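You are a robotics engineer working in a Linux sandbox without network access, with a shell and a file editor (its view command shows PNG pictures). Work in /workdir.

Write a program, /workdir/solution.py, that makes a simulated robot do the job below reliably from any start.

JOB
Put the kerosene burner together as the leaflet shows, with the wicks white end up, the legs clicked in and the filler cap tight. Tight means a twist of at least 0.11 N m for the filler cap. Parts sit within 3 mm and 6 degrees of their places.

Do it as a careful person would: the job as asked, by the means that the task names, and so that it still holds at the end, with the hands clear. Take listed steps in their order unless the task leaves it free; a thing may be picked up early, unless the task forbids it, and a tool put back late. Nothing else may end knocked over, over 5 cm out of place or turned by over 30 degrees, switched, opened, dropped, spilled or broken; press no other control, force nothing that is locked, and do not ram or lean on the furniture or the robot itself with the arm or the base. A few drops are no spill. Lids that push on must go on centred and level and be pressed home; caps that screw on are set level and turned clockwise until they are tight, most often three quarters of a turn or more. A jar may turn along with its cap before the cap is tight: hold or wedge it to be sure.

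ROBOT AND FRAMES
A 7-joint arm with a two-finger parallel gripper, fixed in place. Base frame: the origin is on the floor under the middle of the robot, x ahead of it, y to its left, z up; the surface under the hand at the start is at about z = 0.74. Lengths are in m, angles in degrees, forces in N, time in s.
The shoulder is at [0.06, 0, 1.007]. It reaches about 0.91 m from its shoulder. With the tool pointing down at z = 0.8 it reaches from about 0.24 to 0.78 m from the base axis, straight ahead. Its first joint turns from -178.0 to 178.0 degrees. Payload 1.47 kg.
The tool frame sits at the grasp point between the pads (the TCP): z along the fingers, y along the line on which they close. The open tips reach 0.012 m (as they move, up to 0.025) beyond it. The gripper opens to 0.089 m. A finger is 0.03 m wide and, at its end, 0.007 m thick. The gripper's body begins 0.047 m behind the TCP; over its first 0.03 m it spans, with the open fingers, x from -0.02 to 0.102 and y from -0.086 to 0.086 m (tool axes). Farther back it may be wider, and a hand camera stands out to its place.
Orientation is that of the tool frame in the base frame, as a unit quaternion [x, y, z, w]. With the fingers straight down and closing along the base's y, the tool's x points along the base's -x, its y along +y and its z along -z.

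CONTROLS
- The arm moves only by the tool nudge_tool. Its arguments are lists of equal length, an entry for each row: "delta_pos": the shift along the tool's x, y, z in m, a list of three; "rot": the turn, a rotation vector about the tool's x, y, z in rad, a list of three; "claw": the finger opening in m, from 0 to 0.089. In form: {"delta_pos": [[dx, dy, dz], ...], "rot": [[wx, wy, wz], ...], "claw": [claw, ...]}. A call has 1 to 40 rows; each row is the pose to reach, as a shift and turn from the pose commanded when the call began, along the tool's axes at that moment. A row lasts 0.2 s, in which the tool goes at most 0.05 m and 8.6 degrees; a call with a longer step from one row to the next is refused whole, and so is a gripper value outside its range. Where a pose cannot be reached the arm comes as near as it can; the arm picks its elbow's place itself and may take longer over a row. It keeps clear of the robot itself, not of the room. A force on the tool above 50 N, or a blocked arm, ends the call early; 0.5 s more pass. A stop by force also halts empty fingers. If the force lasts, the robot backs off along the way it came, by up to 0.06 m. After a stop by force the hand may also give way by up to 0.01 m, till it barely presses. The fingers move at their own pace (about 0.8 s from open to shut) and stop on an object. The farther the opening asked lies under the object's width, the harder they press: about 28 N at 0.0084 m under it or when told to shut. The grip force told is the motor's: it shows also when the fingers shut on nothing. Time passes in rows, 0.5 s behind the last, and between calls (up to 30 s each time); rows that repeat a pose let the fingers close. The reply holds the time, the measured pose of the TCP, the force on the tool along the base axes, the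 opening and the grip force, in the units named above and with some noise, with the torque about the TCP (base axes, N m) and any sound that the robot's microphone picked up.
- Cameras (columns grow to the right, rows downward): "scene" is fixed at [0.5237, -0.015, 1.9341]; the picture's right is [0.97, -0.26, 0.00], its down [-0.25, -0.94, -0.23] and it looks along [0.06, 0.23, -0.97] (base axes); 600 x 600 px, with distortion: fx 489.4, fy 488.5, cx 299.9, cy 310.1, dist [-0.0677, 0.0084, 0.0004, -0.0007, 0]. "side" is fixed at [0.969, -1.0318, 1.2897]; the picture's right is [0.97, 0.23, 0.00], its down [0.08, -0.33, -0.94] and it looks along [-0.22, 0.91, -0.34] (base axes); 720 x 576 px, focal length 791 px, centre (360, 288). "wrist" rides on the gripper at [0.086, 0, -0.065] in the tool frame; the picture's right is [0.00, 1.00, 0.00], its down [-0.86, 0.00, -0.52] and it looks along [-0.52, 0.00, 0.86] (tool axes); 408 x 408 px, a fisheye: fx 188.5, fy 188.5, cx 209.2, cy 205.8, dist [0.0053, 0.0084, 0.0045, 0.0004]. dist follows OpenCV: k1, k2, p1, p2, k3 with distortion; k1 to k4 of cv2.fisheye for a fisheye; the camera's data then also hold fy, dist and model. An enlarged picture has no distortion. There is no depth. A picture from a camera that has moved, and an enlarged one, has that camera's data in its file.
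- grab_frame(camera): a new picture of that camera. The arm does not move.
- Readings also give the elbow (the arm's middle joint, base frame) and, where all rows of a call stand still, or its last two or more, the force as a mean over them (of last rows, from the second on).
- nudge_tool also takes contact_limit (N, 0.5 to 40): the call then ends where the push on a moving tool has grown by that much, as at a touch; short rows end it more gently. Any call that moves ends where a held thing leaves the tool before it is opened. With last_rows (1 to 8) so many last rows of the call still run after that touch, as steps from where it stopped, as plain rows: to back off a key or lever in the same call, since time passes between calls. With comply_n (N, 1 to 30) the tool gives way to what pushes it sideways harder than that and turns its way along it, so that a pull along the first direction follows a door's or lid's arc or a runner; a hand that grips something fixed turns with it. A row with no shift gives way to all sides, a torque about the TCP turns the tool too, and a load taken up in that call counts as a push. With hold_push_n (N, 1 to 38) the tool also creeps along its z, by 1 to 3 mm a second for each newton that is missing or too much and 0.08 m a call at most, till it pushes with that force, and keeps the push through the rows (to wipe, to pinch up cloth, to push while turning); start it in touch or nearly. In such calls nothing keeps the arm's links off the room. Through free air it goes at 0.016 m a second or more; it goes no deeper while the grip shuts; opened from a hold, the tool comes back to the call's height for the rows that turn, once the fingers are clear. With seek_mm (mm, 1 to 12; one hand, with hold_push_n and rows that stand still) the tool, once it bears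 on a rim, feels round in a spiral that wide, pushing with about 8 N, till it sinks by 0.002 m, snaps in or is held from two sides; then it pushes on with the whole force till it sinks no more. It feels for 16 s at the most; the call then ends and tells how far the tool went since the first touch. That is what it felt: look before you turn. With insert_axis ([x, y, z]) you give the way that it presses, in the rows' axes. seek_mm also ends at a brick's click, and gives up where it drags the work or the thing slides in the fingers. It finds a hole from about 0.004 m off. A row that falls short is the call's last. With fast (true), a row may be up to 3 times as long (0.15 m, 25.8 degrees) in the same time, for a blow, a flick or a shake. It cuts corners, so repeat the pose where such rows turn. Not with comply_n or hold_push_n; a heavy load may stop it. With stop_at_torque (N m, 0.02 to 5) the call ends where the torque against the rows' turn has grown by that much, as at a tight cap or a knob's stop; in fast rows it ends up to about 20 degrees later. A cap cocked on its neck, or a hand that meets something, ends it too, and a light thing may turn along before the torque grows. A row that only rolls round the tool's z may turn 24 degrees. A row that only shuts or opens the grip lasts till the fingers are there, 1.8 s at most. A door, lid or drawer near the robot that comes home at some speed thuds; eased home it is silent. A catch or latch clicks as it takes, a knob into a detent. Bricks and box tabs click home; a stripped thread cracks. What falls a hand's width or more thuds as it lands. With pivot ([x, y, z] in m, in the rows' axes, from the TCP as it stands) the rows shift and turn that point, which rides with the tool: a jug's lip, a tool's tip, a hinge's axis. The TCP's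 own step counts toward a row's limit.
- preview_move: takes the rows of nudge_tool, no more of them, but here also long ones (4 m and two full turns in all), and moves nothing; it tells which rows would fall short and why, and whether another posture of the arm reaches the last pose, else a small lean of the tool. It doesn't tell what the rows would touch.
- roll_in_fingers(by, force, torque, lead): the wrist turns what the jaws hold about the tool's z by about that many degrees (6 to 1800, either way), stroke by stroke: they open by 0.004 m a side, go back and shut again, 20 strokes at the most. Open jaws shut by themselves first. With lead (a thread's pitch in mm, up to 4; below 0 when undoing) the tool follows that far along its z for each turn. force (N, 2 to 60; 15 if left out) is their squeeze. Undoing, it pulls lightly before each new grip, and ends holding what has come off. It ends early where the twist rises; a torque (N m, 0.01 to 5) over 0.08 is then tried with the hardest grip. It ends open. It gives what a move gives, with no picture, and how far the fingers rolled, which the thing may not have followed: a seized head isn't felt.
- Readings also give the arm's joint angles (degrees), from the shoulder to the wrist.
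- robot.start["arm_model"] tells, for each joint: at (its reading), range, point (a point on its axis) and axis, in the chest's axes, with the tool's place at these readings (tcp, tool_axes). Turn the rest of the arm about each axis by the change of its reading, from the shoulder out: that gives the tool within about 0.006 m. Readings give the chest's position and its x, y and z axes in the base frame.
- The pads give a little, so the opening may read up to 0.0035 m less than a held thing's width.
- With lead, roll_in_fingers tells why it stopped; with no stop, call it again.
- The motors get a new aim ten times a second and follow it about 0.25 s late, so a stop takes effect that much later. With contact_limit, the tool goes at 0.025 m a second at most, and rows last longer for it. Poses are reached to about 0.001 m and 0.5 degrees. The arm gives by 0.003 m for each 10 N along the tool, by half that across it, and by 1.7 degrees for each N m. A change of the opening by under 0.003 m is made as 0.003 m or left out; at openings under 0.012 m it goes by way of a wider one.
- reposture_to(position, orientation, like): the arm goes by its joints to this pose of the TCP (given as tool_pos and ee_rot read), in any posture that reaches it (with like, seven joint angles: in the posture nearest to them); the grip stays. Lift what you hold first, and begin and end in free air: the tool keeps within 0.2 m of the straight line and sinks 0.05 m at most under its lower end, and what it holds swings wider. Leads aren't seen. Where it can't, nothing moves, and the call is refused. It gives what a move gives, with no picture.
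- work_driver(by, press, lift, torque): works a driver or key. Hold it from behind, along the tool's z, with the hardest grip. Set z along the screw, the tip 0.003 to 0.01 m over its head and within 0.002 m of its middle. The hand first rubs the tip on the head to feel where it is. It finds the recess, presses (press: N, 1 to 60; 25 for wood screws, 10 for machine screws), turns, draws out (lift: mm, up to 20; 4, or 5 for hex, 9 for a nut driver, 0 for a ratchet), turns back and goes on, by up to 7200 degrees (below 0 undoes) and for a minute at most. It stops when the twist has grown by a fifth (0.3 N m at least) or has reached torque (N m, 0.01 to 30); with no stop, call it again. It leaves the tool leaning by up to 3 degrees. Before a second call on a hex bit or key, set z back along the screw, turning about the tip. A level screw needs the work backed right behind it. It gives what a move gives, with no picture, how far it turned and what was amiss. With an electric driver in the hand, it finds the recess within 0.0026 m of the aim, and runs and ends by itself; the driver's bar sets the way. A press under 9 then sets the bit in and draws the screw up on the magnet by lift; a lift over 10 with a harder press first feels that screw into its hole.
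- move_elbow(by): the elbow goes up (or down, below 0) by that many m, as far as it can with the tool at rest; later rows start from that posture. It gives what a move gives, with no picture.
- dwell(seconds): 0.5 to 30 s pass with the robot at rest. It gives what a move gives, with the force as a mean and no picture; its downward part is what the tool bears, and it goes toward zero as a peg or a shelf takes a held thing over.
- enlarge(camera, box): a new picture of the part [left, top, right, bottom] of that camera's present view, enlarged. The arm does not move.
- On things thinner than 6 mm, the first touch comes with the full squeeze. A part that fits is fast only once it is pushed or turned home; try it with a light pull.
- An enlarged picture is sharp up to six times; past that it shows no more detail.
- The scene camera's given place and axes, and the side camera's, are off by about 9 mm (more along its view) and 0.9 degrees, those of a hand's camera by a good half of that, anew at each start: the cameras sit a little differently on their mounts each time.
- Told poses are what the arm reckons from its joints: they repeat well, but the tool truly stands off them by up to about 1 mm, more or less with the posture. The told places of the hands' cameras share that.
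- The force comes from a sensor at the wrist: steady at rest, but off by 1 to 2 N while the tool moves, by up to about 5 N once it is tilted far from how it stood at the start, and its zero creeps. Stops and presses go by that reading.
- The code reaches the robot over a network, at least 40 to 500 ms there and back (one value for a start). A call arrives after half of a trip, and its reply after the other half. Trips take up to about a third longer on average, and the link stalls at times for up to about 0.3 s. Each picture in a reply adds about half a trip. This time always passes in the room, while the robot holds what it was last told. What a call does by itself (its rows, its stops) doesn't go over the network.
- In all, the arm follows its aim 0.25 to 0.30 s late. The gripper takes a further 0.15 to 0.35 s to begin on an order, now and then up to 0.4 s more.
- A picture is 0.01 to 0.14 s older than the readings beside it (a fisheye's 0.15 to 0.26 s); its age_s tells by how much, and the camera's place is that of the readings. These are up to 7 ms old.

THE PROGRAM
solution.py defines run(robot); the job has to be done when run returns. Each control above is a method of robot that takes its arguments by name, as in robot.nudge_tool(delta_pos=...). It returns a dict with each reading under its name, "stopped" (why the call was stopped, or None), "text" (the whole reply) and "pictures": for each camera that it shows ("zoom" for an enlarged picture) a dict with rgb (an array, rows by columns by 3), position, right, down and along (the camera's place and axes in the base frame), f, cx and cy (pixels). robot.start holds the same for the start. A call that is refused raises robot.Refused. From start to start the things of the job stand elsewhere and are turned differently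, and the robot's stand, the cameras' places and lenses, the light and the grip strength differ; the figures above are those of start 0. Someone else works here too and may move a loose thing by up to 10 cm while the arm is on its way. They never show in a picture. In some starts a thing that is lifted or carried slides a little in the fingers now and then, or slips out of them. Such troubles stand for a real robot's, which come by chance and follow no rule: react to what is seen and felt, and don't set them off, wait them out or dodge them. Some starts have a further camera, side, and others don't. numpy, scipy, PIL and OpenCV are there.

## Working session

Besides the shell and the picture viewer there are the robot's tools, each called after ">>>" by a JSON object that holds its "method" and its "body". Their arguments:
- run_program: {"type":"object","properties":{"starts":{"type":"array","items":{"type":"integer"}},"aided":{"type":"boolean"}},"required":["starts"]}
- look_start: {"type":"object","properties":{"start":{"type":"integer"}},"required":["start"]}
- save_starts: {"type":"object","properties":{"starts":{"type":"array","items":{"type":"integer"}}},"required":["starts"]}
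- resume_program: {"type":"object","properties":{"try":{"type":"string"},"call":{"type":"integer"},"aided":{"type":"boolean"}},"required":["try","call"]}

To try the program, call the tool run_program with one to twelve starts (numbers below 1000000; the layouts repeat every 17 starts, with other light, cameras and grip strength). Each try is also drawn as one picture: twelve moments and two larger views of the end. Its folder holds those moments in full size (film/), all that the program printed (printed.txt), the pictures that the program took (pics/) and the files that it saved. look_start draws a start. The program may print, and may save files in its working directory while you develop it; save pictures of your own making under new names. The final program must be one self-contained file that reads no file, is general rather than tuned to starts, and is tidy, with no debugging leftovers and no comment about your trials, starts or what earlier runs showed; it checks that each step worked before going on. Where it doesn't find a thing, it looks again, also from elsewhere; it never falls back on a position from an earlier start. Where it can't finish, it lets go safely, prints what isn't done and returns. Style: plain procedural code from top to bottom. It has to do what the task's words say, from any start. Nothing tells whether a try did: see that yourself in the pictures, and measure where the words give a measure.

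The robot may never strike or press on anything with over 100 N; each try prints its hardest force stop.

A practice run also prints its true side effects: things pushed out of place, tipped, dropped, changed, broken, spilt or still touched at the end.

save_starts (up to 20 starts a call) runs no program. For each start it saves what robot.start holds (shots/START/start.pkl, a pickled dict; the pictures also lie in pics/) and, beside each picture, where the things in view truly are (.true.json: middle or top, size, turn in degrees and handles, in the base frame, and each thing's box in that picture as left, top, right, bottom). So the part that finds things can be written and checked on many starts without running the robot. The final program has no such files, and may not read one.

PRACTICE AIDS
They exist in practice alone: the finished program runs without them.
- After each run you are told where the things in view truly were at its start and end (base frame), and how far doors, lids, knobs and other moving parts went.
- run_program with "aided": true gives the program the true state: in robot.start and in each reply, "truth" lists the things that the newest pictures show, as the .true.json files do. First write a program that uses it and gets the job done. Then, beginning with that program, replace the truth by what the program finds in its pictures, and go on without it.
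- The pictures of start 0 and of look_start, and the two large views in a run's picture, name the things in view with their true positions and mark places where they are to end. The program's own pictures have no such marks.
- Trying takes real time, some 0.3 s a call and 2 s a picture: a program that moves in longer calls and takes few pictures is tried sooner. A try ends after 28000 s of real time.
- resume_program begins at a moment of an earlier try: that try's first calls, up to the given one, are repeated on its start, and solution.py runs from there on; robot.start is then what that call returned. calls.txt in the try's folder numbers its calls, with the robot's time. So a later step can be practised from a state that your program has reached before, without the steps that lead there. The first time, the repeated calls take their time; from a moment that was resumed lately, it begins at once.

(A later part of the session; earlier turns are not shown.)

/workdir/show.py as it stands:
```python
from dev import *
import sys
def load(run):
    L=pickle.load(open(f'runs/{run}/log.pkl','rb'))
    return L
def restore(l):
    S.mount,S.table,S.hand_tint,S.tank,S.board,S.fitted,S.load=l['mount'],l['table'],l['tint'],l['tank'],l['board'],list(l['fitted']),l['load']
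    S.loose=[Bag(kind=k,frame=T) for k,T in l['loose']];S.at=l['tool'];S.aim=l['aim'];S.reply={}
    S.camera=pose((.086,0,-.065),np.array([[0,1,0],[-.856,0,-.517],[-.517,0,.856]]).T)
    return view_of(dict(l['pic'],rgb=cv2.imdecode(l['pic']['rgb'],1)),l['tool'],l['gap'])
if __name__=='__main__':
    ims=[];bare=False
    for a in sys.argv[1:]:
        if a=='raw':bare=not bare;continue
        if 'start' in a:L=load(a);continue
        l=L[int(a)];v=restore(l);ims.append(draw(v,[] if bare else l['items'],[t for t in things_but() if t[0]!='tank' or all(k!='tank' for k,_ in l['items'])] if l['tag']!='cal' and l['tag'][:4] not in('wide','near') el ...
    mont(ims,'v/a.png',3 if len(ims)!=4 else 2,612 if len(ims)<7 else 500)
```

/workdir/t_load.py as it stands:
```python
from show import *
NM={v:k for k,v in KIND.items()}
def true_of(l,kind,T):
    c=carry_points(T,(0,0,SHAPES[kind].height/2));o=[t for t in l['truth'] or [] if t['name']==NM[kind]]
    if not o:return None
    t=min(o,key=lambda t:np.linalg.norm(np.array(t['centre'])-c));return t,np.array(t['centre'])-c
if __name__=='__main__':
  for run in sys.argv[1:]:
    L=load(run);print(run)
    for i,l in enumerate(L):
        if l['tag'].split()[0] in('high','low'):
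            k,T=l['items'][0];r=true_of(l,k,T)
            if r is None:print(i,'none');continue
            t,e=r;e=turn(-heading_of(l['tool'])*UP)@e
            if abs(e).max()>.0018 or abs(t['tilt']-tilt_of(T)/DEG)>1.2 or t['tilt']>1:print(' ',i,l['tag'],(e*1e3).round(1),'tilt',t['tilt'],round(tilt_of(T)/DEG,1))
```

>>> {"method": "run_program", "body": {"starts": [1,2,3,4,5,6,8,9,10,11,13,14], "aided": true}}

```text
start 1: the program ran to its end; ended at 767 s after 417 calls; force stops 0; side effects: none; picture: runs/011_start1/film.png
truly, at the start (base frame, m): kerosene tank middle [0.465, 0.328, 0.788], turned 38.0 degrees; wick tube middle [0.162, 0.48, 0.771], turned -67.0 degrees; wick tube middle [0.179, 0.441, 0.771], turned -67.0 degrees; wick tube middle [0.195, 0.403, 0.771], turned -67.0 degrees; wick tube middle [0.2, 0.496, 0.771], turned -67.0 degrees; wick tube middle [0.217, 0.458, 0.771], turned -67.0 degrees; wick tube middle [0.234, 0.419, 0.771], turned -67.0 degrees; inner flame tube middle [0.263, 0.562, 0.775], turned 141.0 degrees; outer flame tube middle [0.386, 0.574, 0.778], turned -41.0 degrees; burner jacket middle [0.19, 0.71, 0.788], turned 0.0 degrees; flame spreader middle [0.707, -0.104, 0.752], turned -19.0 degrees; pot ring middle [0.781, 0.107, 0.756], turned -132.0 degrees; burner leg middle [0.548, 0.071, 0.813], turned -40.0 degrees; burner leg middle [0.587, 0.039, 0.813], turned -40.0 degrees; burner leg middle [0.625, 0.007, 0.813], turned -40.0 degrees; filler cap middle [0.719, 0.311, 0.748], turned 80.0 degrees
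truly, at the end (base frame, m): kerosene tank middle [0.465, 0.33, 0.788], turned 38.0 degrees; wick tube middle [0.468, 0.299, 0.833], turned -136.0 degrees; wick tube middle [0.43, 0.346, 0.833], turned -88.0 degrees; wick tube middle [0.489, 0.354, 0.833], turned -89.0 degrees; wick tube middle [0.495, 0.32, 0.833], turned -73.0 degrees; wick tube middle [0.436, 0.312, 0.833], turned -59.0 degrees; wick tube middle [0.458, 0.368, 0.833], turned -148.0 degrees; inner flame tube middle [0.463, 0.333, 0.865], turned 111.0 degrees; outer flame tube middle [0.463, 0.334, 0.862], turned -55.0 degrees; burner jacket middle [0.463, 0.333, 0.866], turned -9.0 degrees; flame spreader middle [0.463, 0.334, 0.905], turned 25.0 degrees; pot ring middle [0.462, 0.333, 0.941], turned -81.0 degrees; burner leg middle [0.559, 0.347, 0.869], turned -8.0 degrees; burner leg middle [0.402, 0.409, 0.869], turned -4.0 degrees; burner leg middle [0.427, 0.243, 0.869], turned -6.0 degrees; filler cap middle [0.541, 0.279, 0.814], turned 46.0 degrees
fitted 15 time 766.9

start 2: the program ran to its end; ended at 1046 s after 435 calls; force stops 0; side effects: none; picture: runs/011_start2/film.png
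truly, at the start (base frame, m): kerosene tank middle [0.66, 0.146, 0.788], turned -133.0 degrees; wick tube middle [0.298, 0.213, 0.771], turned -56.0 degrees; wick tube middle [0.321, 0.178, 0.771], turned -56.0 degrees; wick tube middle [0.345, 0.143, 0.771], turned -56.0 degrees; wick tube middle [0.333, 0.236, 0.771], turned -56.0 degrees; wick tube middle [0.356, 0.202, 0.771], turned -56.0 degrees; wick tube middle [0.379, 0.167, 0.771], turned -56.0 degrees; inner flame tube middle [0.428, 0.251, 0.775], turned 30.0 degrees; outer flame tube middle [0.574, 0.389, 0.778], turned 119.0 degrees; burner jacket middle [0.305, 0.45, 0.788], turned -179.0 degrees; flame spreader middle [0.824, -0.287, 0.752], turned -83.0 degrees; pot ring middle [0.876, -0.085, 0.756], turned -42.0 degrees; burner leg middle [0.633, -0.084, 0.813], turned -49.0 degrees; burner leg middle [0.665, -0.122, 0.813], turned -49.0 degrees; burner leg middle [0.698, -0.16, 0.813], turned -49.0 degrees; filler cap middle [0.535, 0.002, 0.748], turned 165.0 degrees
truly, at the end (base frame, m): kerosene tank middle [0.661, 0.146, 0.788], turned -133.0 degrees; wick tube middle [0.675, 0.11, 0.833], turned -101.0 degrees; wick tube middle [0.641, 0.117, 0.833], turned -76.0 degrees; wick tube middle [0.698, 0.135, 0.833], turned -54.0 degrees; wick tube middle [0.63, 0.15, 0.833], turned -17.0 degrees; wick tube middle [0.688, 0.168, 0.833], turned 159.0 degrees; wick tube middle [0.654, 0.176, 0.833], turned -84.0 degrees; inner flame tube middle [0.664, 0.142, 0.865], turned 8.0 degrees; outer flame tube middle [0.664, 0.143, 0.862], turned 85.0 degrees; burner jacket middle [0.665, 0.142, 0.866], turned 139.0 degrees; flame spreader middle [0.664, 0.143, 0.905], turned -54.0 degrees;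 pot ring middle [0.664, 0.144, 0.941], turned -132.0 degrees; burner leg middle [0.735, 0.077, 0.869], turned -34.0 degrees; burner leg middle [0.685, 0.238, 0.869], turned -12.0 degrees; burner leg middle [0.571, 0.114, 0.869], turned -45.0 degrees; filler cap middle [0.578, 0.184, 0.814], turned 152.0 degrees
fitted 15 time 1046.0

start 3: the program ran to its end; ended at 808 s after 414 calls; force stops 0; side effects: none; picture: runs/011_start3/film.png
truly, at the start (base frame, m): kerosene tank middle [0.625, 0.26, 0.788], turned -53.0 degrees; wick tube middle [0.324, 0.35, 0.771], turned -40.0 degrees; wick tube middle [0.356, 0.323, 0.771], turned -40.0 degrees; wick tube middle [0.388, 0.296, 0.771], turned -40.0 degrees; wick tube middle [0.35, 0.382, 0.771], turned -40.0 degrees; wick tube middle [0.383, 0.355, 0.771], turned -40.0 degrees; wick tube middle [0.415, 0.328, 0.771], turned -40.0 degrees; inner flame tube middle [0.323, 0.549, 0.775], turned -19.0 degrees; outer flame tube middle [0.469, 0.436, 0.778], turned 52.0 degrees; burner jacket middle [0.512, 0.602, 0.788], turned 134.0 degrees; flame spreader middle [0.865, -0.17, 0.752], turned -33.0 degrees; pot ring middle [0.877, 0.088, 0.756], turned -40.0 degrees; burner leg middle [0.659, 0.023, 0.813], turned -33.0 degrees; burner leg middle [0.701, -0.004, 0.813], turned -33.0 degrees; burner leg middle [0.743, -0.031, 0.813], turned -33.0 degrees; filler cap middle [0.489, 0.124, 0.748], turned 172.0 degrees
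truly, at the end (base frame, m): kerosene tank middle [0.626, 0.26, 0.788], turned -53.0 degrees; wick tube middle [0.651, 0.235, 0.833], turned 174.0 degrees; wick tube middle [0.663, 0.266, 0.833], turned -37.0 degrees; wick tube middle [0.642, 0.295, 0.833], turned -121.0 degrees; wick tube middle [0.608, 0.289, 0.833], turned -66.0 degrees; wick tube middle [0.595, 0.257, 0.833], turned -40.0 degrees; wick tube middle [0.616, 0.23, 0.833], turned -107.0 degrees; inner flame tube middle [0.63, 0.261, 0.865], turned -60.0 degrees; outer flame tube middle [0.63, 0.263, 0.862], turned 32.0 degrees; burner jacket middle [0.629, 0.262, 0.866], turned 29.0 degrees; flame spreader middle [0.63, 0.262, 0.905], turned 3.0 degrees; pot ring middle [0.63, 0.261, 0.941], turned -53.0 degrees; burner leg middle [0.706, 0.321, 0.869], turned -3.0 degrees; burner leg middle [0.642, 0.166, 0.869], turned -17.0 degrees; burner leg middle [0.54, 0.299, 0.869], turned 7.0 degrees; filler cap middle [0.574, 0.185, 0.814], turned -161.0 degrees
fitted 15 time 808.1

start 4: the program ran to its end; ended at 807 s after 438 calls; force stops 0; side effects: none; picture: runs/011_start4/film.png
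truly, at the start (base frame, m): kerosene tank middle [0.387, 0.375, 0.788], turned -37.0 degrees; wick tube middle [0.112, 0.513, 0.771], turned -38.0 degrees; wick tube middle [0.144, 0.487, 0.771], turned -38.0 degrees; wick tube middle [0.177, 0.461, 0.771], turned -38.0 degrees; wick tube middle [0.138, 0.546, 0.771], turned -38.0 degrees; wick tube middle [0.171, 0.52, 0.771], turned -38.0 degrees; wick tube middle [0.203, 0.494, 0.771], turned -38.0 degrees; inner flame tube middle [0.017, 0.59, 0.775], turned -151.0 degrees; outer flame tube middle [0.426, 0.684, 0.778], turned 93.0 degrees; burner jacket middle [0.131, 0.687, 0.788], turned -133.0 degrees; flame spreader middle [0.556, 0.023, 0.752], turned 145.0 degrees; pot ring middle [0.661, 0.205, 0.756], turned -45.0 degrees; burner leg middle [0.419, 0.144, 0.813], turned -38.0 degrees; burner leg middle [0.458, 0.114, 0.813], turned -38.0 degrees; burner leg middle [0.498, 0.083, 0.813], turned -38.0 degrees; filler cap middle [0.743, 0.062, 0.748], turned 85.0 degrees
truly, at the end (base frame, m): kerosene tank middle [0.387, 0.376, 0.788], turned -37.0 degrees; wick tube middle [0.362, 0.4, 0.833], turned -85.0 degrees; wick tube middle [0.421, 0.392, 0.833], turned -55.0 degrees; wick tube middle [0.416, 0.359, 0.833], turned -84.0 degrees; wick tube middle [0.385, 0.345, 0.833], turned -129.0 degrees; wick tube middle [0.357, 0.365, 0.833], turned -67.0 degrees; wick tube middle [0.393, 0.414, 0.833], turned -157.0 degrees; inner flame tube middle [0.389, 0.379, 0.865], turned 162.0 degrees; outer flame tube middle [0.388, 0.38, 0.862], turned 110.0 degrees; burner jacket middle [0.389, 0.378, 0.866], turned -169.0 degrees; flame spreader middle [0.39, 0.379, 0.905], turned 178.0 degrees; pot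 ring middle [0.389, 0.379, 0.941], turned -36.0 degrees; burner leg middle [0.447, 0.457, 0.869], turned 2.0 degrees; burner leg middle [0.427, 0.29, 0.869], turned -15.0 degrees; burner leg middle [0.293, 0.391, 0.869], turned -3.0 degrees; filler cap middle [0.357, 0.29, 0.814], turned 132.0 degrees
fitted 15 time 806.5

start 5: the program ran to its end; ended at 778 s after 398 calls; force stops 0; side effects: none; picture: runs/011_start5/film.png
truly, at the start (base frame, m): kerosene tank middle [0.578, 0.25, 0.788], turned -48.0 degrees; wick tube middle [0.261, 0.317, 0.771], turned -40.0 degrees; wick tube middle [0.293, 0.29, 0.771], turned -40.0 degrees; wick tube middle [0.326, 0.263, 0.771], turned -40.0 degrees; wick tube middle [0.288, 0.349, 0.771], turned -40.0 degrees; wick tube middle [0.32, 0.322, 0.771], turned -40.0 degrees; wick tube middle [0.352, 0.295, 0.771], turned -40.0 degrees; inner flame tube middle [0.286, 0.457, 0.775], turned 137.0 degrees; outer flame tube middle [0.521, 0.49, 0.778], turned -112.0 degrees; burner jacket middle [0.422, 0.657, 0.788], turned -38.0 degrees; flame spreader middle [0.772, -0.171, 0.752], turned -89.0 degrees; pot ring middle [0.824, 0.102, 0.756], turned -48.0 degrees; burner leg middle [0.604, 0.029, 0.813], turned -42.0 degrees; burner leg middle [0.641, -0.004, 0.813], turned -42.0 degrees; burner leg middle [0.678, -0.038, 0.813], turned -42.0 degrees; filler cap middle [0.725, -0.083, 0.748], turned 76.0 degrees
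truly, at the end (base frame, m): kerosene tank middle [0.578, 0.249, 0.788], turned -48.0 degrees; wick tube middle [0.592, 0.285, 0.833], turned -136.0 degrees; wick tube middle [0.604, 0.227, 0.833], turned -102.0 degrees; wick tube middle [0.614, 0.259, 0.833], turned -26.0 degrees; wick tube middle [0.57, 0.22, 0.833], turned -118.0 degrees; wick tube middle [0.558, 0.278, 0.833], turned -111.0 degrees; wick tube middle [0.547, 0.245, 0.833], turned -28.0 degrees; inner flame tube middle [0.581, 0.253, 0.865], turned 100.0 degrees; outer flame tube middle [0.581, 0.253, 0.862], turned -139.0 degrees; burner jacket middle [0.581, 0.252, 0.866], turned 2.0 degrees; flame spreader middle [0.581, 0.253, 0.905], turned -47.0 degrees; pot ring middle [0.58, 0.252, 0.941], turned -48.0 degrees; burner leg middle [0.653, 0.317, 0.869], turned -17.0 degrees; burner leg middle [0.601, 0.157, 0.869], turned -33.0 degrees; burner leg middle [0.489, 0.282, 0.869], turned -11.0 degrees; filler cap middle [0.532, 0.171, 0.814], turned 159.0 degrees
fitted 15 time 777.5

start 6: the program ran to its end; ended at 763 s after 373 calls; force stops 0; side effects: ks leg0 is still touched; picture: runs/011_start6/film.png
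truly, at the start (base frame, m): kerosene tank middle [0.642, -0.172, 0.788], turned 83.0 degrees; wick tube middle [0.449, 0.092, 0.771], turned -90.0 degrees; wick tube middle [0.448, 0.05, 0.771], turned -90.0 degrees; wick tube middle [0.448, 0.008, 0.771], turned -90.0 degrees; wick tube middle [0.491, 0.092, 0.771], turned -90.0 degrees; wick tube middle [0.49, 0.05, 0.771], turned -90.0 degrees; wick tube middle [0.49, 0.008, 0.771], turned -90.0 degrees; inner flame tube middle [0.495, 0.259, 0.775], turned -135.0 degrees; outer flame tube middle [0.747, 0.056, 0.778], turned 180.0 degrees; burner jacket middle [0.631, 0.22, 0.788], turned 72.0 degrees; flame spreader middle [0.479, -0.654, 0.752], turned -16.0 degrees; pot ring middle [0.679, -0.489, 0.756], turned -93.0 degrees; burner leg middle [0.497, -0.352, 0.813], turned -92.0 degrees; burner leg middle [0.495, -0.402, 0.813], turned -92.0 degrees; burner leg middle [0.493, -0.452, 0.813], turned -92.0 degrees; filler cap middle [0.448, -0.54, 0.748], turned 89.0 degrees
truly, at the end (base frame, m): kerosene tank middle [0.641, -0.173, 0.788], turned 82.0 degrees; wick tube middle [0.605, -0.186, 0.833], turned 172.0 degrees; wick tube middle [0.609, -0.151, 0.834], turned -79.0 degrees; wick tube middle [0.642, -0.137, 0.834], turned -106.0 degrees; wick tube middle [0.669, -0.16, 0.833], turned -173.0 degrees; wick tube middle [0.664, -0.192, 0.836], turned -91.0 degrees; wick tube middle [0.633, -0.206, 0.834], turned -120.0 degrees; inner flame tube middle [0.633, -0.164, 0.87], turned -177.0 degrees; outer flame tube middle [0.624, -0.154, 0.879], turned 168.0 degrees; burner jacket middle [0.618, -0.147, 0.873], turned 42.0 degrees; flame spreader middle [0.628, -0.154, 0.909], turned 29.0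 degrees; pot ring middle [0.679, -0.489, 0.756], turned -93.0 degrees; burner leg middle [0.223, 0.266, 1.049], turned 9.0 degrees; burner leg middle [0.495, -0.402, 0.813], turned -92.0 degrees; burner leg middle [0.493, -0.452, 0.813], turned -92.0 degrees; filler cap middle [0.731, -0.157, 0.814], turned 137.0 degrees
Not done: the burner leg does not go on to its place
fitted 11 time 763.0

start 8: the program ran to its end; ended at 869 s after 400 calls; force stops 0; side effects: none; picture: runs/011_start8/film.png
truly, at the start (base frame, m): kerosene tank middle [0.526, 0.18, 0.788], turned -43.0 degrees; wick tube middle [0.302, 0.317, 0.771], turned -36.0 degrees; wick tube middle [0.336, 0.292, 0.771], turned -36.0 degrees; wick tube middle [0.37, 0.267, 0.771], turned -36.0 degrees; wick tube middle [0.327, 0.351, 0.771], turned -36.0 degrees; wick tube middle [0.361, 0.326, 0.771], turned -36.0 degrees; wick tube middle [0.395, 0.301, 0.771], turned -36.0 degrees; inner flame tube middle [0.266, 0.442, 0.775], turned -28.0 degrees; outer flame tube middle [0.587, 0.45, 0.778], turned 128.0 degrees; burner jacket middle [0.35, 0.616, 0.788], turned -164.0 degrees; flame spreader middle [0.782, -0.19, 0.752], turned 11.0 degrees; pot ring middle [0.832, 0.044, 0.756], turned 64.0 degrees; burner leg middle [0.574, -0.062, 0.813], turned -26.0 degrees; burner leg middle [0.619, -0.084, 0.813], turned -26.0 degrees; burner leg middle [0.664, -0.106, 0.813], turned -26.0 degrees; filler cap middle [0.429, 0.042, 0.748], turned -81.0 degrees
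truly, at the end (base frame, m): kerosene tank middle [0.526, 0.179, 0.788], turned -43.0 degrees; wick tube middle [0.554, 0.158, 0.833], turned -135.0 degrees; wick tube middle [0.561, 0.191, 0.833], turned 18.0 degrees; wick tube middle [0.537, 0.215, 0.833], turned -103.0 degrees; wick tube middle [0.503, 0.205, 0.833], turned -20.0 degrees; wick tube middle [0.495, 0.172, 0.833], turned 20.0 degrees; wick tube middle [0.521, 0.148, 0.833], turned -93.0 degrees; inner flame tube middle [0.528, 0.183, 0.865], turned -70.0 degrees; outer flame tube middle [0.529, 0.182, 0.862], turned 110.0 degrees; burner jacket middle [0.528, 0.182, 0.866], turned 152.0 degrees; flame spreader middle [0.528, 0.182, 0.905], turned 48.0 degrees; pot ring middle [0.529, 0.181, 0.941], turned 77.0 degrees; burner leg middle [0.595, 0.253, 0.869], turned 9.0 degrees; burner leg middle [0.557, 0.089, 0.869], turned -2.0 degrees; burner leg middle [0.434, 0.204, 0.869], turned 16.0 degrees; filler cap middle [0.487, 0.097, 0.814], turned -44.0 degrees
fitted 15 time 869.1

start 9: the program ran to its end; ended at 789 s after 428 calls; force stops 0; side effects: ks leg2 is still touched; picture: runs/011_start9/film.png
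truly, at the start (base frame, m): kerosene tank middle [0.611, 0.111, 0.788], turned -40.0 degrees; wick tube middle [0.279, 0.243, 0.771], turned -60.0 degrees; wick tube middle [0.3, 0.207, 0.771], turned -60.0 degrees; wick tube middle [0.321, 0.17, 0.771], turned -60.0 degrees; wick tube middle [0.316, 0.264, 0.771], turned -60.0 degrees; wick tube middle [0.337, 0.228, 0.771], turned -60.0 degrees; wick tube middle [0.357, 0.191, 0.771], turned -60.0 degrees; inner flame tube middle [0.36, 0.514, 0.775], turned -58.0 degrees; outer flame tube middle [0.441, 0.289, 0.778], turned 122.0 degrees; burner jacket middle [0.523, 0.439, 0.788], turned 38.0 degrees; flame spreader middle [0.848, -0.274, 0.752], turned 68.0 degrees; pot ring middle [0.845, -0.025, 0.756], turned -46.0 degrees; burner leg middle [0.63, -0.132, 0.813], turned -31.0 degrees; burner leg middle [0.673, -0.157, 0.813], turned -31.0 degrees; burner leg middle [0.716, -0.183, 0.813], turned -31.0 degrees; filler cap middle [0.574, -0.091, 0.748], turned 62.0 degrees
truly, at the end (base frame, m): kerosene tank middle [0.613, 0.112, 0.788], turned -39.0 degrees; wick tube middle [0.621, 0.149, 0.833], turned -129.0 degrees; wick tube middle [0.648, 0.127, 0.833], turned -63.0 degrees; wick tube middle [0.641, 0.093, 0.833], turned -134.0 degrees; wick tube middle [0.61, 0.081, 0.833], turned -115.0 degrees; wick tube middle [0.583, 0.102, 0.833], turned -69.0 degrees; wick tube middle [0.588, 0.137, 0.833], turned -77.0 degrees; inner flame tube middle [0.616, 0.114, 0.865], turned -100.0 degrees; outer flame tube middle [0.615, 0.115, 0.862], turned 91.0 degrees; burner jacket middle [0.614, 0.115, 0.866], turned -1.0 degrees; flame spreader middle [0.616, 0.115, 0.905], turned 82.0 degrees; pot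 ring middle [0.845, -0.025, 0.756], turned -46.0 degrees; burner leg middle [0.677, 0.19, 0.869], turned 3.0 degrees; burner leg middle [0.65, 0.024, 0.869], turned -2.0 degrees; burner leg middle [0.172, -0.299, 1.045], turned -83.0 degrees; filler cap middle [0.579, 0.027, 0.814], turned 174.0 degrees
Not done: the burner leg does not go on to its place
fitted 13 time 788.5

start 10: the program ran to its end; ended at 781 s after 401 calls; force stops 0; side effects: none; picture: runs/011_start10/film.png
truly, at the start (base frame, m): kerosene tank middle [0.634, -0.304, 0.788], turned -168.0 degrees; wick tube middle [0.502, 0.133, 0.771], turned -106.0 degrees; wick tube middle [0.49, 0.093, 0.771], turned -106.0 degrees; wick tube middle [0.479, 0.052, 0.771], turned -106.0 degrees; wick tube middle [0.542, 0.122, 0.771], turned -106.0 degrees; wick tube middle [0.531, 0.081, 0.771], turned -106.0 degrees; wick tube middle [0.519, 0.041, 0.771], turned -106.0 degrees; inner flame tube middle [0.458, 0.208, 0.775], turned -177.0 degrees; outer flame tube middle [0.688, -0.085, 0.778], turned -97.0 degrees; burner jacket middle [0.692, 0.197, 0.788], turned -152.0 degrees; flame spreader middle [0.425, -0.666, 0.752], turned -53.0 degrees; pot ring middle [0.598, -0.632, 0.756], turned 179.0 degrees; burner leg middle [0.412, -0.427, 0.813], turned -93.0 degrees; burner leg middle [0.409, -0.477, 0.813], turned -93.0 degrees; burner leg middle [0.406, -0.527, 0.813], turned -93.0 degrees; filler cap middle [0.454, -0.149, 0.748], turned -69.0 degrees
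truly, at the end (base frame, m): kerosene tank middle [0.635, -0.304, 0.788], turned -168.0 degrees; wick tube middle [0.659, -0.334, 0.833], turned -123.0 degrees; wick tube middle [0.625, -0.341, 0.833], turned -159.0 degrees; wick tube middle [0.602, -0.316, 0.833], turned -117.0 degrees; wick tube middle [0.613, -0.283, 0.833], turned -79.0 degrees; wick tube middle [0.647, -0.276, 0.833], turned -169.0 degrees; wick tube middle [0.67, -0.302, 0.833], turned 125.0 degrees; inner flame tube middle [0.636, -0.309, 0.865], turned 134.0 degrees; outer flame tube middle [0.636, -0.309, 0.862], turned -105.0 degrees; burner jacket middle [0.636, -0.308, 0.866], turned 132.0 degrees; flame spreader middle [0.636, -0.308, 0.905], turned -18.0 degrees; pot ring middle [0.635, -0.308, 0.941], turned -169.0 degrees; burner leg middle [0.655, -0.403, 0.869], turned -77.0 degrees; burner leg middle [0.708, -0.244, 0.869], turned -58.0 degrees; burner leg middle [0.544, -0.278, 0.869], turned -80.0 degrees; filler cap middle [0.59, -0.225, 0.814], turned -101.0 degrees
fitted 15 time 780.5

start 11: the program ran to its end; ended at 787 s after 407 calls; force stops 0; side effects: none; picture: runs/011_start11/film.png
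truly, at the start (base frame, m): kerosene tank middle [0.568, 0.146, 0.788], turned 44.0 degrees; wick tube middle [0.243, 0.248, 0.771], turned -41.0 degrees; wick tube middle [0.275, 0.22, 0.771], turned -41.0 degrees; wick tube middle [0.307, 0.193, 0.771], turned -41.0 degrees; wick tube middle [0.27, 0.28, 0.771], turned -41.0 degrees; wick tube middle [0.302, 0.252, 0.771], turned -41.0 degrees; wick tube middle [0.334, 0.225, 0.771], turned -41.0 degrees; inner flame tube middle [0.333, 0.47, 0.775], turned 136.0 degrees; outer flame tube middle [0.47, 0.351, 0.778], turned 67.0 degrees; burner jacket middle [0.508, 0.546, 0.788], turned 149.0 degrees; flame spreader middle [0.754, -0.264, 0.752], turned 151.0 degrees; pot ring middle [0.857, 0.009, 0.756], turned -27.0 degrees; burner leg middle [0.61, -0.067, 0.813], turned -46.0 degrees; burner leg middle [0.645, -0.103, 0.813], turned -46.0 degrees; burner leg middle [0.68, -0.139, 0.813], turned -46.0 degrees; filler cap middle [0.524, -0.073, 0.748], turned 128.0 degrees
truly, at the end (base frame, m): kerosene tank middle [0.567, 0.146, 0.788], turned 43.0 degrees; wick tube middle [0.557, 0.182, 0.833], turned -95.0 degrees; wick tube middle [0.59, 0.172, 0.833], turned -13.0 degrees; wick tube middle [0.531, 0.159, 0.833], turned -50.0 degrees; wick tube middle [0.573, 0.114, 0.833], turned -95.0 degrees; wick tube middle [0.539, 0.125, 0.833], turned 33.0 degrees; wick tube middle [0.597, 0.139, 0.833], turned -5.0 degrees; inner flame tube middle [0.565, 0.149, 0.865], turned 94.0 degrees; outer flame tube middle [0.565, 0.149, 0.862], turned 44.0 degrees; burner jacket middle [0.565, 0.149, 0.866], turned 132.0 degrees; flame spreader middle [0.565, 0.149, 0.905], turned -178.0 degrees; pot ring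 middle [0.564, 0.149, 0.941], turned -77.0 degrees; burner leg middle [0.659, 0.17, 0.869], turned -26.0 degrees; burner leg middle [0.499, 0.22, 0.869], turned 2.0 degrees; burner leg middle [0.536, 0.056, 0.869], turned -10.0 degrees; filler cap middle [0.647, 0.101, 0.814], turned 132.0 degrees
fitted 15 time 787.3

start 13: the program ran to its end; ended at 480 s after 194 calls; force stops 0; side effects: ks wick4 is still touched; picture: runs/011_start13/film.png
truly, at the start (base frame, m): kerosene tank middle [0.629, 0.262, 0.788], turned -60.0 degrees; wick tube middle [0.32, 0.351, 0.771], turned -44.0 degrees; wick tube middle [0.35, 0.322, 0.771], turned -44.0 degrees; wick tube middle [0.38, 0.292, 0.771], turned -44.0 degrees; wick tube middle [0.349, 0.381, 0.771], turned -44.0 degrees; wick tube middle [0.379, 0.352, 0.771], turned -44.0 degrees; wick tube middle [0.409, 0.323, 0.771], turned -44.0 degrees; inner flame tube middle [0.347, 0.547, 0.775], turned 100.0 degrees; outer flame tube middle [0.479, 0.461, 0.778], turned -130.0 degrees; burner jacket middle [0.433, 0.676, 0.788], turned -1.0 degrees; flame spreader middle [0.849, -0.192, 0.752], turned 8.0 degrees; pot ring middle [0.894, 0.048, 0.756], turned -147.0 degrees; burner leg middle [0.66, 0.015, 0.813], turned -40.0 degrees; burner leg middle [0.698, -0.017, 0.813], turned -40.0 degrees; burner leg middle [0.736, -0.049, 0.813], turned -40.0 degrees; filler cap middle [0.472, 0.143, 0.748], turned 103.0 degrees
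truly, at the end (base frame, m): kerosene tank middle [0.63, 0.261, 0.788], turned -59.0 degrees; wick tube middle [0.651, 0.294, 0.833], turned -145.0 degrees; wick tube middle [0.668, 0.263, 0.833], turned -43.0 degrees; wick tube middle [0.651, 0.233, 0.833], turned -66.0 degrees; wick tube middle [0.349, 0.381, 0.771], turned -44.0 degrees; wick tube middle [0.242, -0.264, 1.068], turned 168.0 degrees; wick tube middle [0.41, 0.322, 0.771], turned -44.0 degrees; inner flame tube middle [0.347, 0.547, 0.775], turned 100.0 degrees; outer flame tube middle [0.479, 0.461, 0.778], turned -130.0 degrees; burner jacket middle [0.433, 0.676, 0.788], turned -1.0 degrees; flame spreader middle [0.849, -0.192, 0.752], turned 8.0 degrees; pot ring middle [0.894, 0.048, 0.756], turned -147.0 degrees; burner leg middle [0.66, 0.015, 0.813], turned -40.0 degrees; burner leg middle [0.698, -0.017, 0.813], turned -40.0 degrees; burner leg middle [0.736, -0.049, 0.813], turned -40.0 degrees; filler cap middle [0.57, 0.193, 0.814], turned 136.0 degrees
Not done: the wick does not go on to its place
fitted 4 time 479.3

start 14: the program ran to its end; ended at 835 s after 418 calls; force stops 0; side effects: ks ring is still touched; picture: runs/011_start14/film.png
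truly, at the start (base frame, m): kerosene tank middle [0.667, 0.152, 0.788], turned -42.0 degrees; wick tube middle [0.354, 0.298, 0.771], turned -43.0 degrees; wick tube middle [0.385, 0.269, 0.771], turned -43.0 degrees; wick tube middle [0.415, 0.24, 0.771], turned -43.0 degrees; wick tube middle [0.383, 0.328, 0.771], turned -43.0 degrees; wick tube middle [0.414, 0.299, 0.771], turned -43.0 degrees; wick tube middle [0.444, 0.27, 0.771], turned -43.0 degrees; inner flame tube middle [0.24, 0.337, 0.775], turned 74.0 degrees; outer flame tube middle [0.722, 0.4, 0.778], turned 178.0 degrees; burner jacket middle [0.494, 0.556, 0.788], turned -6.0 degrees; flame spreader middle [0.875, -0.263, 0.752], turned -98.0 degrees; pot ring middle [0.926, -0.028, 0.756], turned -40.0 degrees; burner leg middle [0.692, -0.092, 0.813], turned -37.0 degrees; burner leg middle [0.732, -0.122, 0.813], turned -37.0 degrees; burner leg middle [0.772, -0.152, 0.813], turned -37.0 degrees; filler cap middle [0.529, 0.026, 0.748], turned -140.0 degrees
truly, at the end (base frame, m): kerosene tank middle [0.67, 0.153, 0.788], turned -42.0 degrees; wick tube middle [0.698, 0.134, 0.833], turned -131.0 degrees; wick tube middle [0.706, 0.166, 0.833], turned -25.0 degrees; wick tube middle [0.679, 0.191, 0.833], turned -104.0 degrees; wick tube middle [0.647, 0.18, 0.833], turned -71.0 degrees; wick tube middle [0.64, 0.146, 0.833], turned -26.0 degrees; wick tube middle [0.665, 0.123, 0.833], turned -88.0 degrees; inner flame tube middle [0.673, 0.156, 0.865], turned 24.0 degrees; outer flame tube middle [0.671, 0.156, 0.862], turned 136.0 degrees; burner jacket middle [0.672, 0.157, 0.866], turned -24.0 degrees; flame spreader middle [0.672, 0.157, 0.905], turned -61.0 degrees; pot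 ring middle [0.083, -0.321, 1.083], turned -158.0 degrees; burner leg middle [0.738, 0.228, 0.869], turned -12.0 degrees; burner leg middle [0.702, 0.064, 0.869], turned -14.0 degrees; burner leg middle [0.578, 0.177, 0.869], turned -7.0 degrees; filler cap middle [0.632, 0.07, 0.814], turned -79.0 degrees
Not done: the pot ring does not go on to its place
fitted 14 time 835.1
```

```bash
cd /workdir
for s in 1 2 3 4 5 6 8 9 10 11 13 14; do echo "== $s $(grep 'mount' runs/011_start$s/log.txt | cut -c1-90) $(grep -h twists runs/011_start$s/log.txt)"; grep 'moved\|lost\|touched\|bad gap\|DROP\|refused\|STOPPED\|HEARD' runs/011_start$s/log.txt | grep -v snap | cut -c1-150; done; python3 t_load.py $(cd runs; ls -d 011*) | cut -c1-60 | awk '{printf "%s |", $0} /start/{print ""}' | cut -c1-700
```

```text
== 1 [60] mount [ 3.8 -0.3  5.9] [0.463 0.334 0.74 ] [0.74 0.59 0.8  0.87 0.74 0.81 0.59] [194] twists [0.16 0.17 0.18 0.15 0.24] []
== 2 [55] mount [ 0.7  1.5 -3. ] [0.664 0.143 0.74 ] [0.66 0.8  0.77 0.81 0.9  0.53 0.79] [216] twists [0.19 0.17 0.2  0.25] []
[292] moved wick 0.08
[575] HEARD ['heard: thud']
[575] STOPPED stopped in row 6: the held thing left the tool; the commanded pose is now the measured one
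[580] DROPPED inner 0.00 []
[974] STOPPED stopped in row 9: the held thing left the tool; the commanded pose is now the measured one
[978] DROPPED ring 0.00 []
== 3 [70] mount [-9.5 -2.7  6.1] [0.629 0.262 0.741] [0.73 0.57 0.87 0.53 0.75 0.73 0.6 ] [208] twists [0.19 0.19 0.19 0.21 0.29] []
== 4 [42] mount [-2.2 -5.2  1.6] [0.389 0.38  0.74 ] [0.89 0.89 0.73 0.94 0.94 0.72 0.9 ] [182] twists [0.15 0.14 0.17 0.19 0.37] []
== 5 [44] mount [ 3.5  1.3 -5.3] [0.581 0.253 0.74 ] [0.78 0.85 0.78 0.85 0.91 0.57 0.83] [190] twists [0.13 0.19 0.17 0.14 0.42] []
== 6 [46] mount [ -1.9   0.2 -10. ] [ 0.637 -0.173  0.74 ] [0.89 0.91 0.81 0.9  0.93 0.73 0.73] [197] twists [0.15 0.12 0.13 0.15 0.39] []
== 8 [50] mount [ 3.   4.5 -5.9] [0.528 0.182 0.74 ] [0.74 0.63 0.82 0.87 0.93 0.56 0.61] [205] twists [0.19 0.2  0.17 0.18 0.39] []
== 9 [52] mount [1.4 5.8 8.9] [0.615 0.116 0.74 ] [0.88 0.86 0.87 0.73 0.86 0.91 0.89] [196] twists [0.18 0.2  0.2  0.17 0.47] []
[546] STOPPED stopped in row 8: the held thing left the tool; the commanded pose is now the measured one
[554] DROPPED spreader 0.00 []
== 10 [52] mount [ 1.4  3.4 -5.3] [ 0.636 -0.308  0.74 ] [0.67 0.62 0.68 0.88 0.91 0.84 0.88] [185] twists [0.21 0.19 0.19 0.5 ] []
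== 11 [43] mount [-6.2  1.6 -4.5] [0.564 0.149 0.74 ] [0.79 0.88 0.78 0.89 0.92 0.69 0.92] [185] twists [0.15 0.14 0.16 0.12 0.15 0.45] []
[501] moved outer 0.06
== 13 [53] mount [-1.1 -4.6 -3. ] [0.634 0.262 0.74 ] [0.87 0.92 0.83 0.86 0.92 0.68 0.94] [213] twists [0.18 0.13 0.16 0.14 0.27] []
== 14 [46] mount [ 2.7 -0.7  0.2] [0.671 0.155 0.739] [0.93 0.89 0.88 0.9  0.95 0.66 0.93] [192] twists [0.18 0.2  0.2  0.21 0.21 0.31] []
011_start1 |
  17 high cap [-2.1  0.   0.2] tilt 0 0.0 |  18 low cap [-2.4 -0.4  0. ] tilt 0 0.0 |  22 high wick [-2.7  0.1 -0.5] tilt 0 0.1 |  23 low wick [-2.1  0.3 -0.4] tilt 0 0.1 |  27 high wick [-1.9 -0.2 -0.5] tilt 1 0.2 |  33 low wick [-2.1  0.3  0.6] tilt 0 0.0 |  38 low wick [-2.3 -0.6  0.3] tilt 0 0.1 |  42 high wick [-1.9 -0.1 -0.5] tilt 1 0.0 |  43 low wick [-2.2 -0.4 -0.6] tilt 1 0.0 |  47 high wick [-2.8  0.2 -0. ] tilt 0 0.2 |  48 low wick [-2.9  0.2 -0. ] tilt 0 0.2 |  52 high inner [-2.  -0.9  0.1] tilt 0 0.2 |  53 low inner [-2.1 -1.4  0.2] tilt 0 0.2 |  63 low spreader [-1.9 -1.1  0.8] tilt 0 0.2 |  67 high jacket [-2.2 -0.8 -0. ] tilt 1 0.4 |  72 high leg [ 2.2 -0.5 -0.5] tilt 0 0.0 
  13 high cap [-2.  -0.1  0.1] tilt 0 0.2 |  14 low cap [-1.8 -0.1  0.1] tilt 0 0.2 |  23 high wick [-2.2 -0.1 -0.3] tilt 1 0.0 |  24 low wick [-2.5  0.1  0.7] tilt 1 0.0 |  43 high wick [-2.2  0.9 -0.2] tilt 1 0.1 |  48 high inner [-2.3 -0.2 -0.1] tilt 0 0.3 |  49 low inner [-2.2 -0.3 -0.1] tilt 0 0.2 |  54 low outer [-2.1 -0.7  0.6] tilt 1 0.3 |  59 low spreader [-2.  -0.7  0.4] tilt 0 0.1 |011_start11 |
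011_start13 |
  29 high wick [0.8 0.1 5.6] tilt 0 0.1 |  30 low wick [ 0.8  0.4 18.7] tilt 0 0.1 |  31 low wick [ 0.   0.7 17.8] tilt 3 0.1 |  32 low wick [ 33.1  -7.  -16.2] tilt 0 0.1 |  33 low wick [ 0.3  1.4 39.2] tilt 3 0.1 |  34 low wick [ 0.4  0.7 38.7] tilt 3 0.1 |  35 low wick [-0.1  0.7 39.3] tilt 3 0.1 |  36 low wick [ 0.   1.5 38.8] tilt 3 0.1 |011_start14 |
  14 high wick [-0.5  0.2  7. ] tilt 0 0.3 |  15 low wick [-1.   0.3  6.5] tilt 0 0.3 |  24 high wick [-1.9 -0.1  1. ] tilt 1 0.1 |  44 high inner [-2.3  0.3  0.8] tilt 0 0.0 |  45 low inner [-2.3  0.  -0.1] tilt 0 0.2 |  49 high outer [-2.2  0.4  2.1] tilt 1 2.1 |  50 low outer [-1.2  0.   1.2] tilt 2 0.7 |  79 high ring [-11.4   1.2 -13.5] tilt 11 0.2 |  80 low ring [-11.4   0.6 -13. ] tilt 9 0.6 |  81 low ring [-12.2   1.   -5.5] tilt 4 0.4 |  82 low ring [-11.9   0.9  -5.1] tilt 4 0.3 |  83 low ring [-12.3   0.8  -5.2] tilt 4 0.4 |  84 low ring [-12.8   0.8  -5.2] tilt 4 0.2 |  85 low ring [-12.8   0.6  -5.2] tilt 4 0.2 |  86 low ring [-12.4   0.6  -5.7] tilt 4 0.3 |011_start2 |
  26 low wick [-1.8 -0.5  0.1] tilt 1 0.2 |  84 high ring [-1.5 -0.3  0.2] tilt 4 4.3 |011_start3 |
  34 high wick [-1.8  0.3 -1. ] tilt 1 0.0 |011_start4 |
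  21 low wick [-2.4 -0.  10.8] tilt 1 0.3 |  22 low wick [-1.6  0.  10.7] tilt 3 0.2 |  23 low wick [-1.6  0.  10.6] tilt 2 0.2 |  27 high wick [-2.1  0.1  8.2] tilt 1 0.2 |  28 low wick [-2.3  0.   7.6] tilt 1 0.2 |  29 low wick [-2.5 -0.1  7.7] tilt 1 0.2 |  30 low wick [-2.7 -0.   8. ] tilt 1 0.2 |  31 low wick [-2.6 -0.7  7.6] tilt 1 0.2 |  32 low wick [-2.4  0.1  7.5] tilt 1 0.2 |  37 low wick [-1.5 -0.2 15.1] tilt 1 0.1 |  38 low wick [-1.  -0.1 15.5] tilt 2 0.1 |  39 low wick [-1.  -0.3 15.5] tilt 2 0.2 |  43 high wick [-2.1 -0.3 -0.3] tilt 1 0.2 |  44 low wick [-2.3 -0.3 -0.4] tilt 1 0.2 |  48 high wick [-1.8  0.2  7.9] tilt 1 0.2 |  49 low wick [-1.3 -0.1  8.2] tilt 1 0.2 |  50 low 
011_start6 |
  25 high wick [0.5 0.1 2.6] tilt 1 0.1 |  26 low wick [ 0.5 -0.   2.7] tilt 1 0.1 |  27 low wick [ 0.4 -0.1  2.1] tilt 1 0.1 |  31 high wick [ 0.3  0.3 11. ] tilt 1 0.1 |  32 low wick [ 0.4  0.4 11.4] tilt 1 0.1 |  33 low wick [ 0.2  0.5 10.9] tilt 1 0.1 |  34 low wick [ 0.1  0.6 11.1] tilt 1 0.1 |  35 low wick [ 0.1  0.6 11. ] tilt 2 0.1 |  36 low wick [-0.1  0.3 11.7] tilt 2 0.1 |  45 high wick [0.6 0.1 2.7] tilt 0 0.3 |  46 low wick [ 0.8 -0.3  2.4] tilt 0 0.2 |  47 low wick [0.5 0.3 2.1] tilt 1 0.2 |  56 high outer [-0.3  1.1  1.2] tilt 0 1.3 |  72 low leg [-0.6  0.2 21.6] tilt 0 0.2 |  73 low leg [-0.4 -0.5 21. ] tilt 0 0.2 |  74 low leg [-0.4 -0.7 47.4] tilt 0 0.2 |  75 low leg [-0.6 
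  17 high wick [0.4 0.5 2.2] tilt 1 0.3 |  28 low wick [0.5 0.9 1.8] tilt 1 0.2 |  43 low wick [0.2 0.  1.9] tilt 1 0.3 |  67 high leg [-0.5 -0.1  3.1] tilt 0 0.0 |  68 low leg [-0.2 -0.3  3.1] tilt 0 0.1 |011_start9 |
  14 high cap [1.1 0.  2.7] tilt 0 0.2 |  15 low cap [0.4 0.3 2.9] tilt 0 0.2 |  16 low cap [1.3 0.5 2.8] tilt 1 0.2 |  20 high wick [-1.8 -0.4  0.5] tilt 1 0.2 |  26 low wick [-1.9 -0.1  0.5] tilt 0 0.3 |  30 high wick [-3.  -0.6  6.6] tilt 1 0.1 |  31 low wick [-2.6  0.2  6.7] tilt 1 0.1 |  36 low wick [-2.  -0.5  0.2] tilt 1 0.1 |  40 high wick [-2.2  0.6 -0.2] tilt 0 0.0 |  41 low wick [-2.4 -0.1  0.5] tilt 0 0.0 |  45 high wick [-2.3 -0.3  0.1] tilt 1 0.2 |  50 high inner [-2.1 -1.4  0.2] tilt 0 0.5 |  51 low inner [-1.8 -2.  -0.1] tilt 0 0.3 |  56 low outer [-0.8 -1.9 -0.1] tilt 0 0.4 |  62 high spreader [-1.5 -1.1 -0.8] tilt 0 3.8 |  63 low spreader [-1.1 -0.9 -0.5] tilt 4 0.2 |  77 h
```

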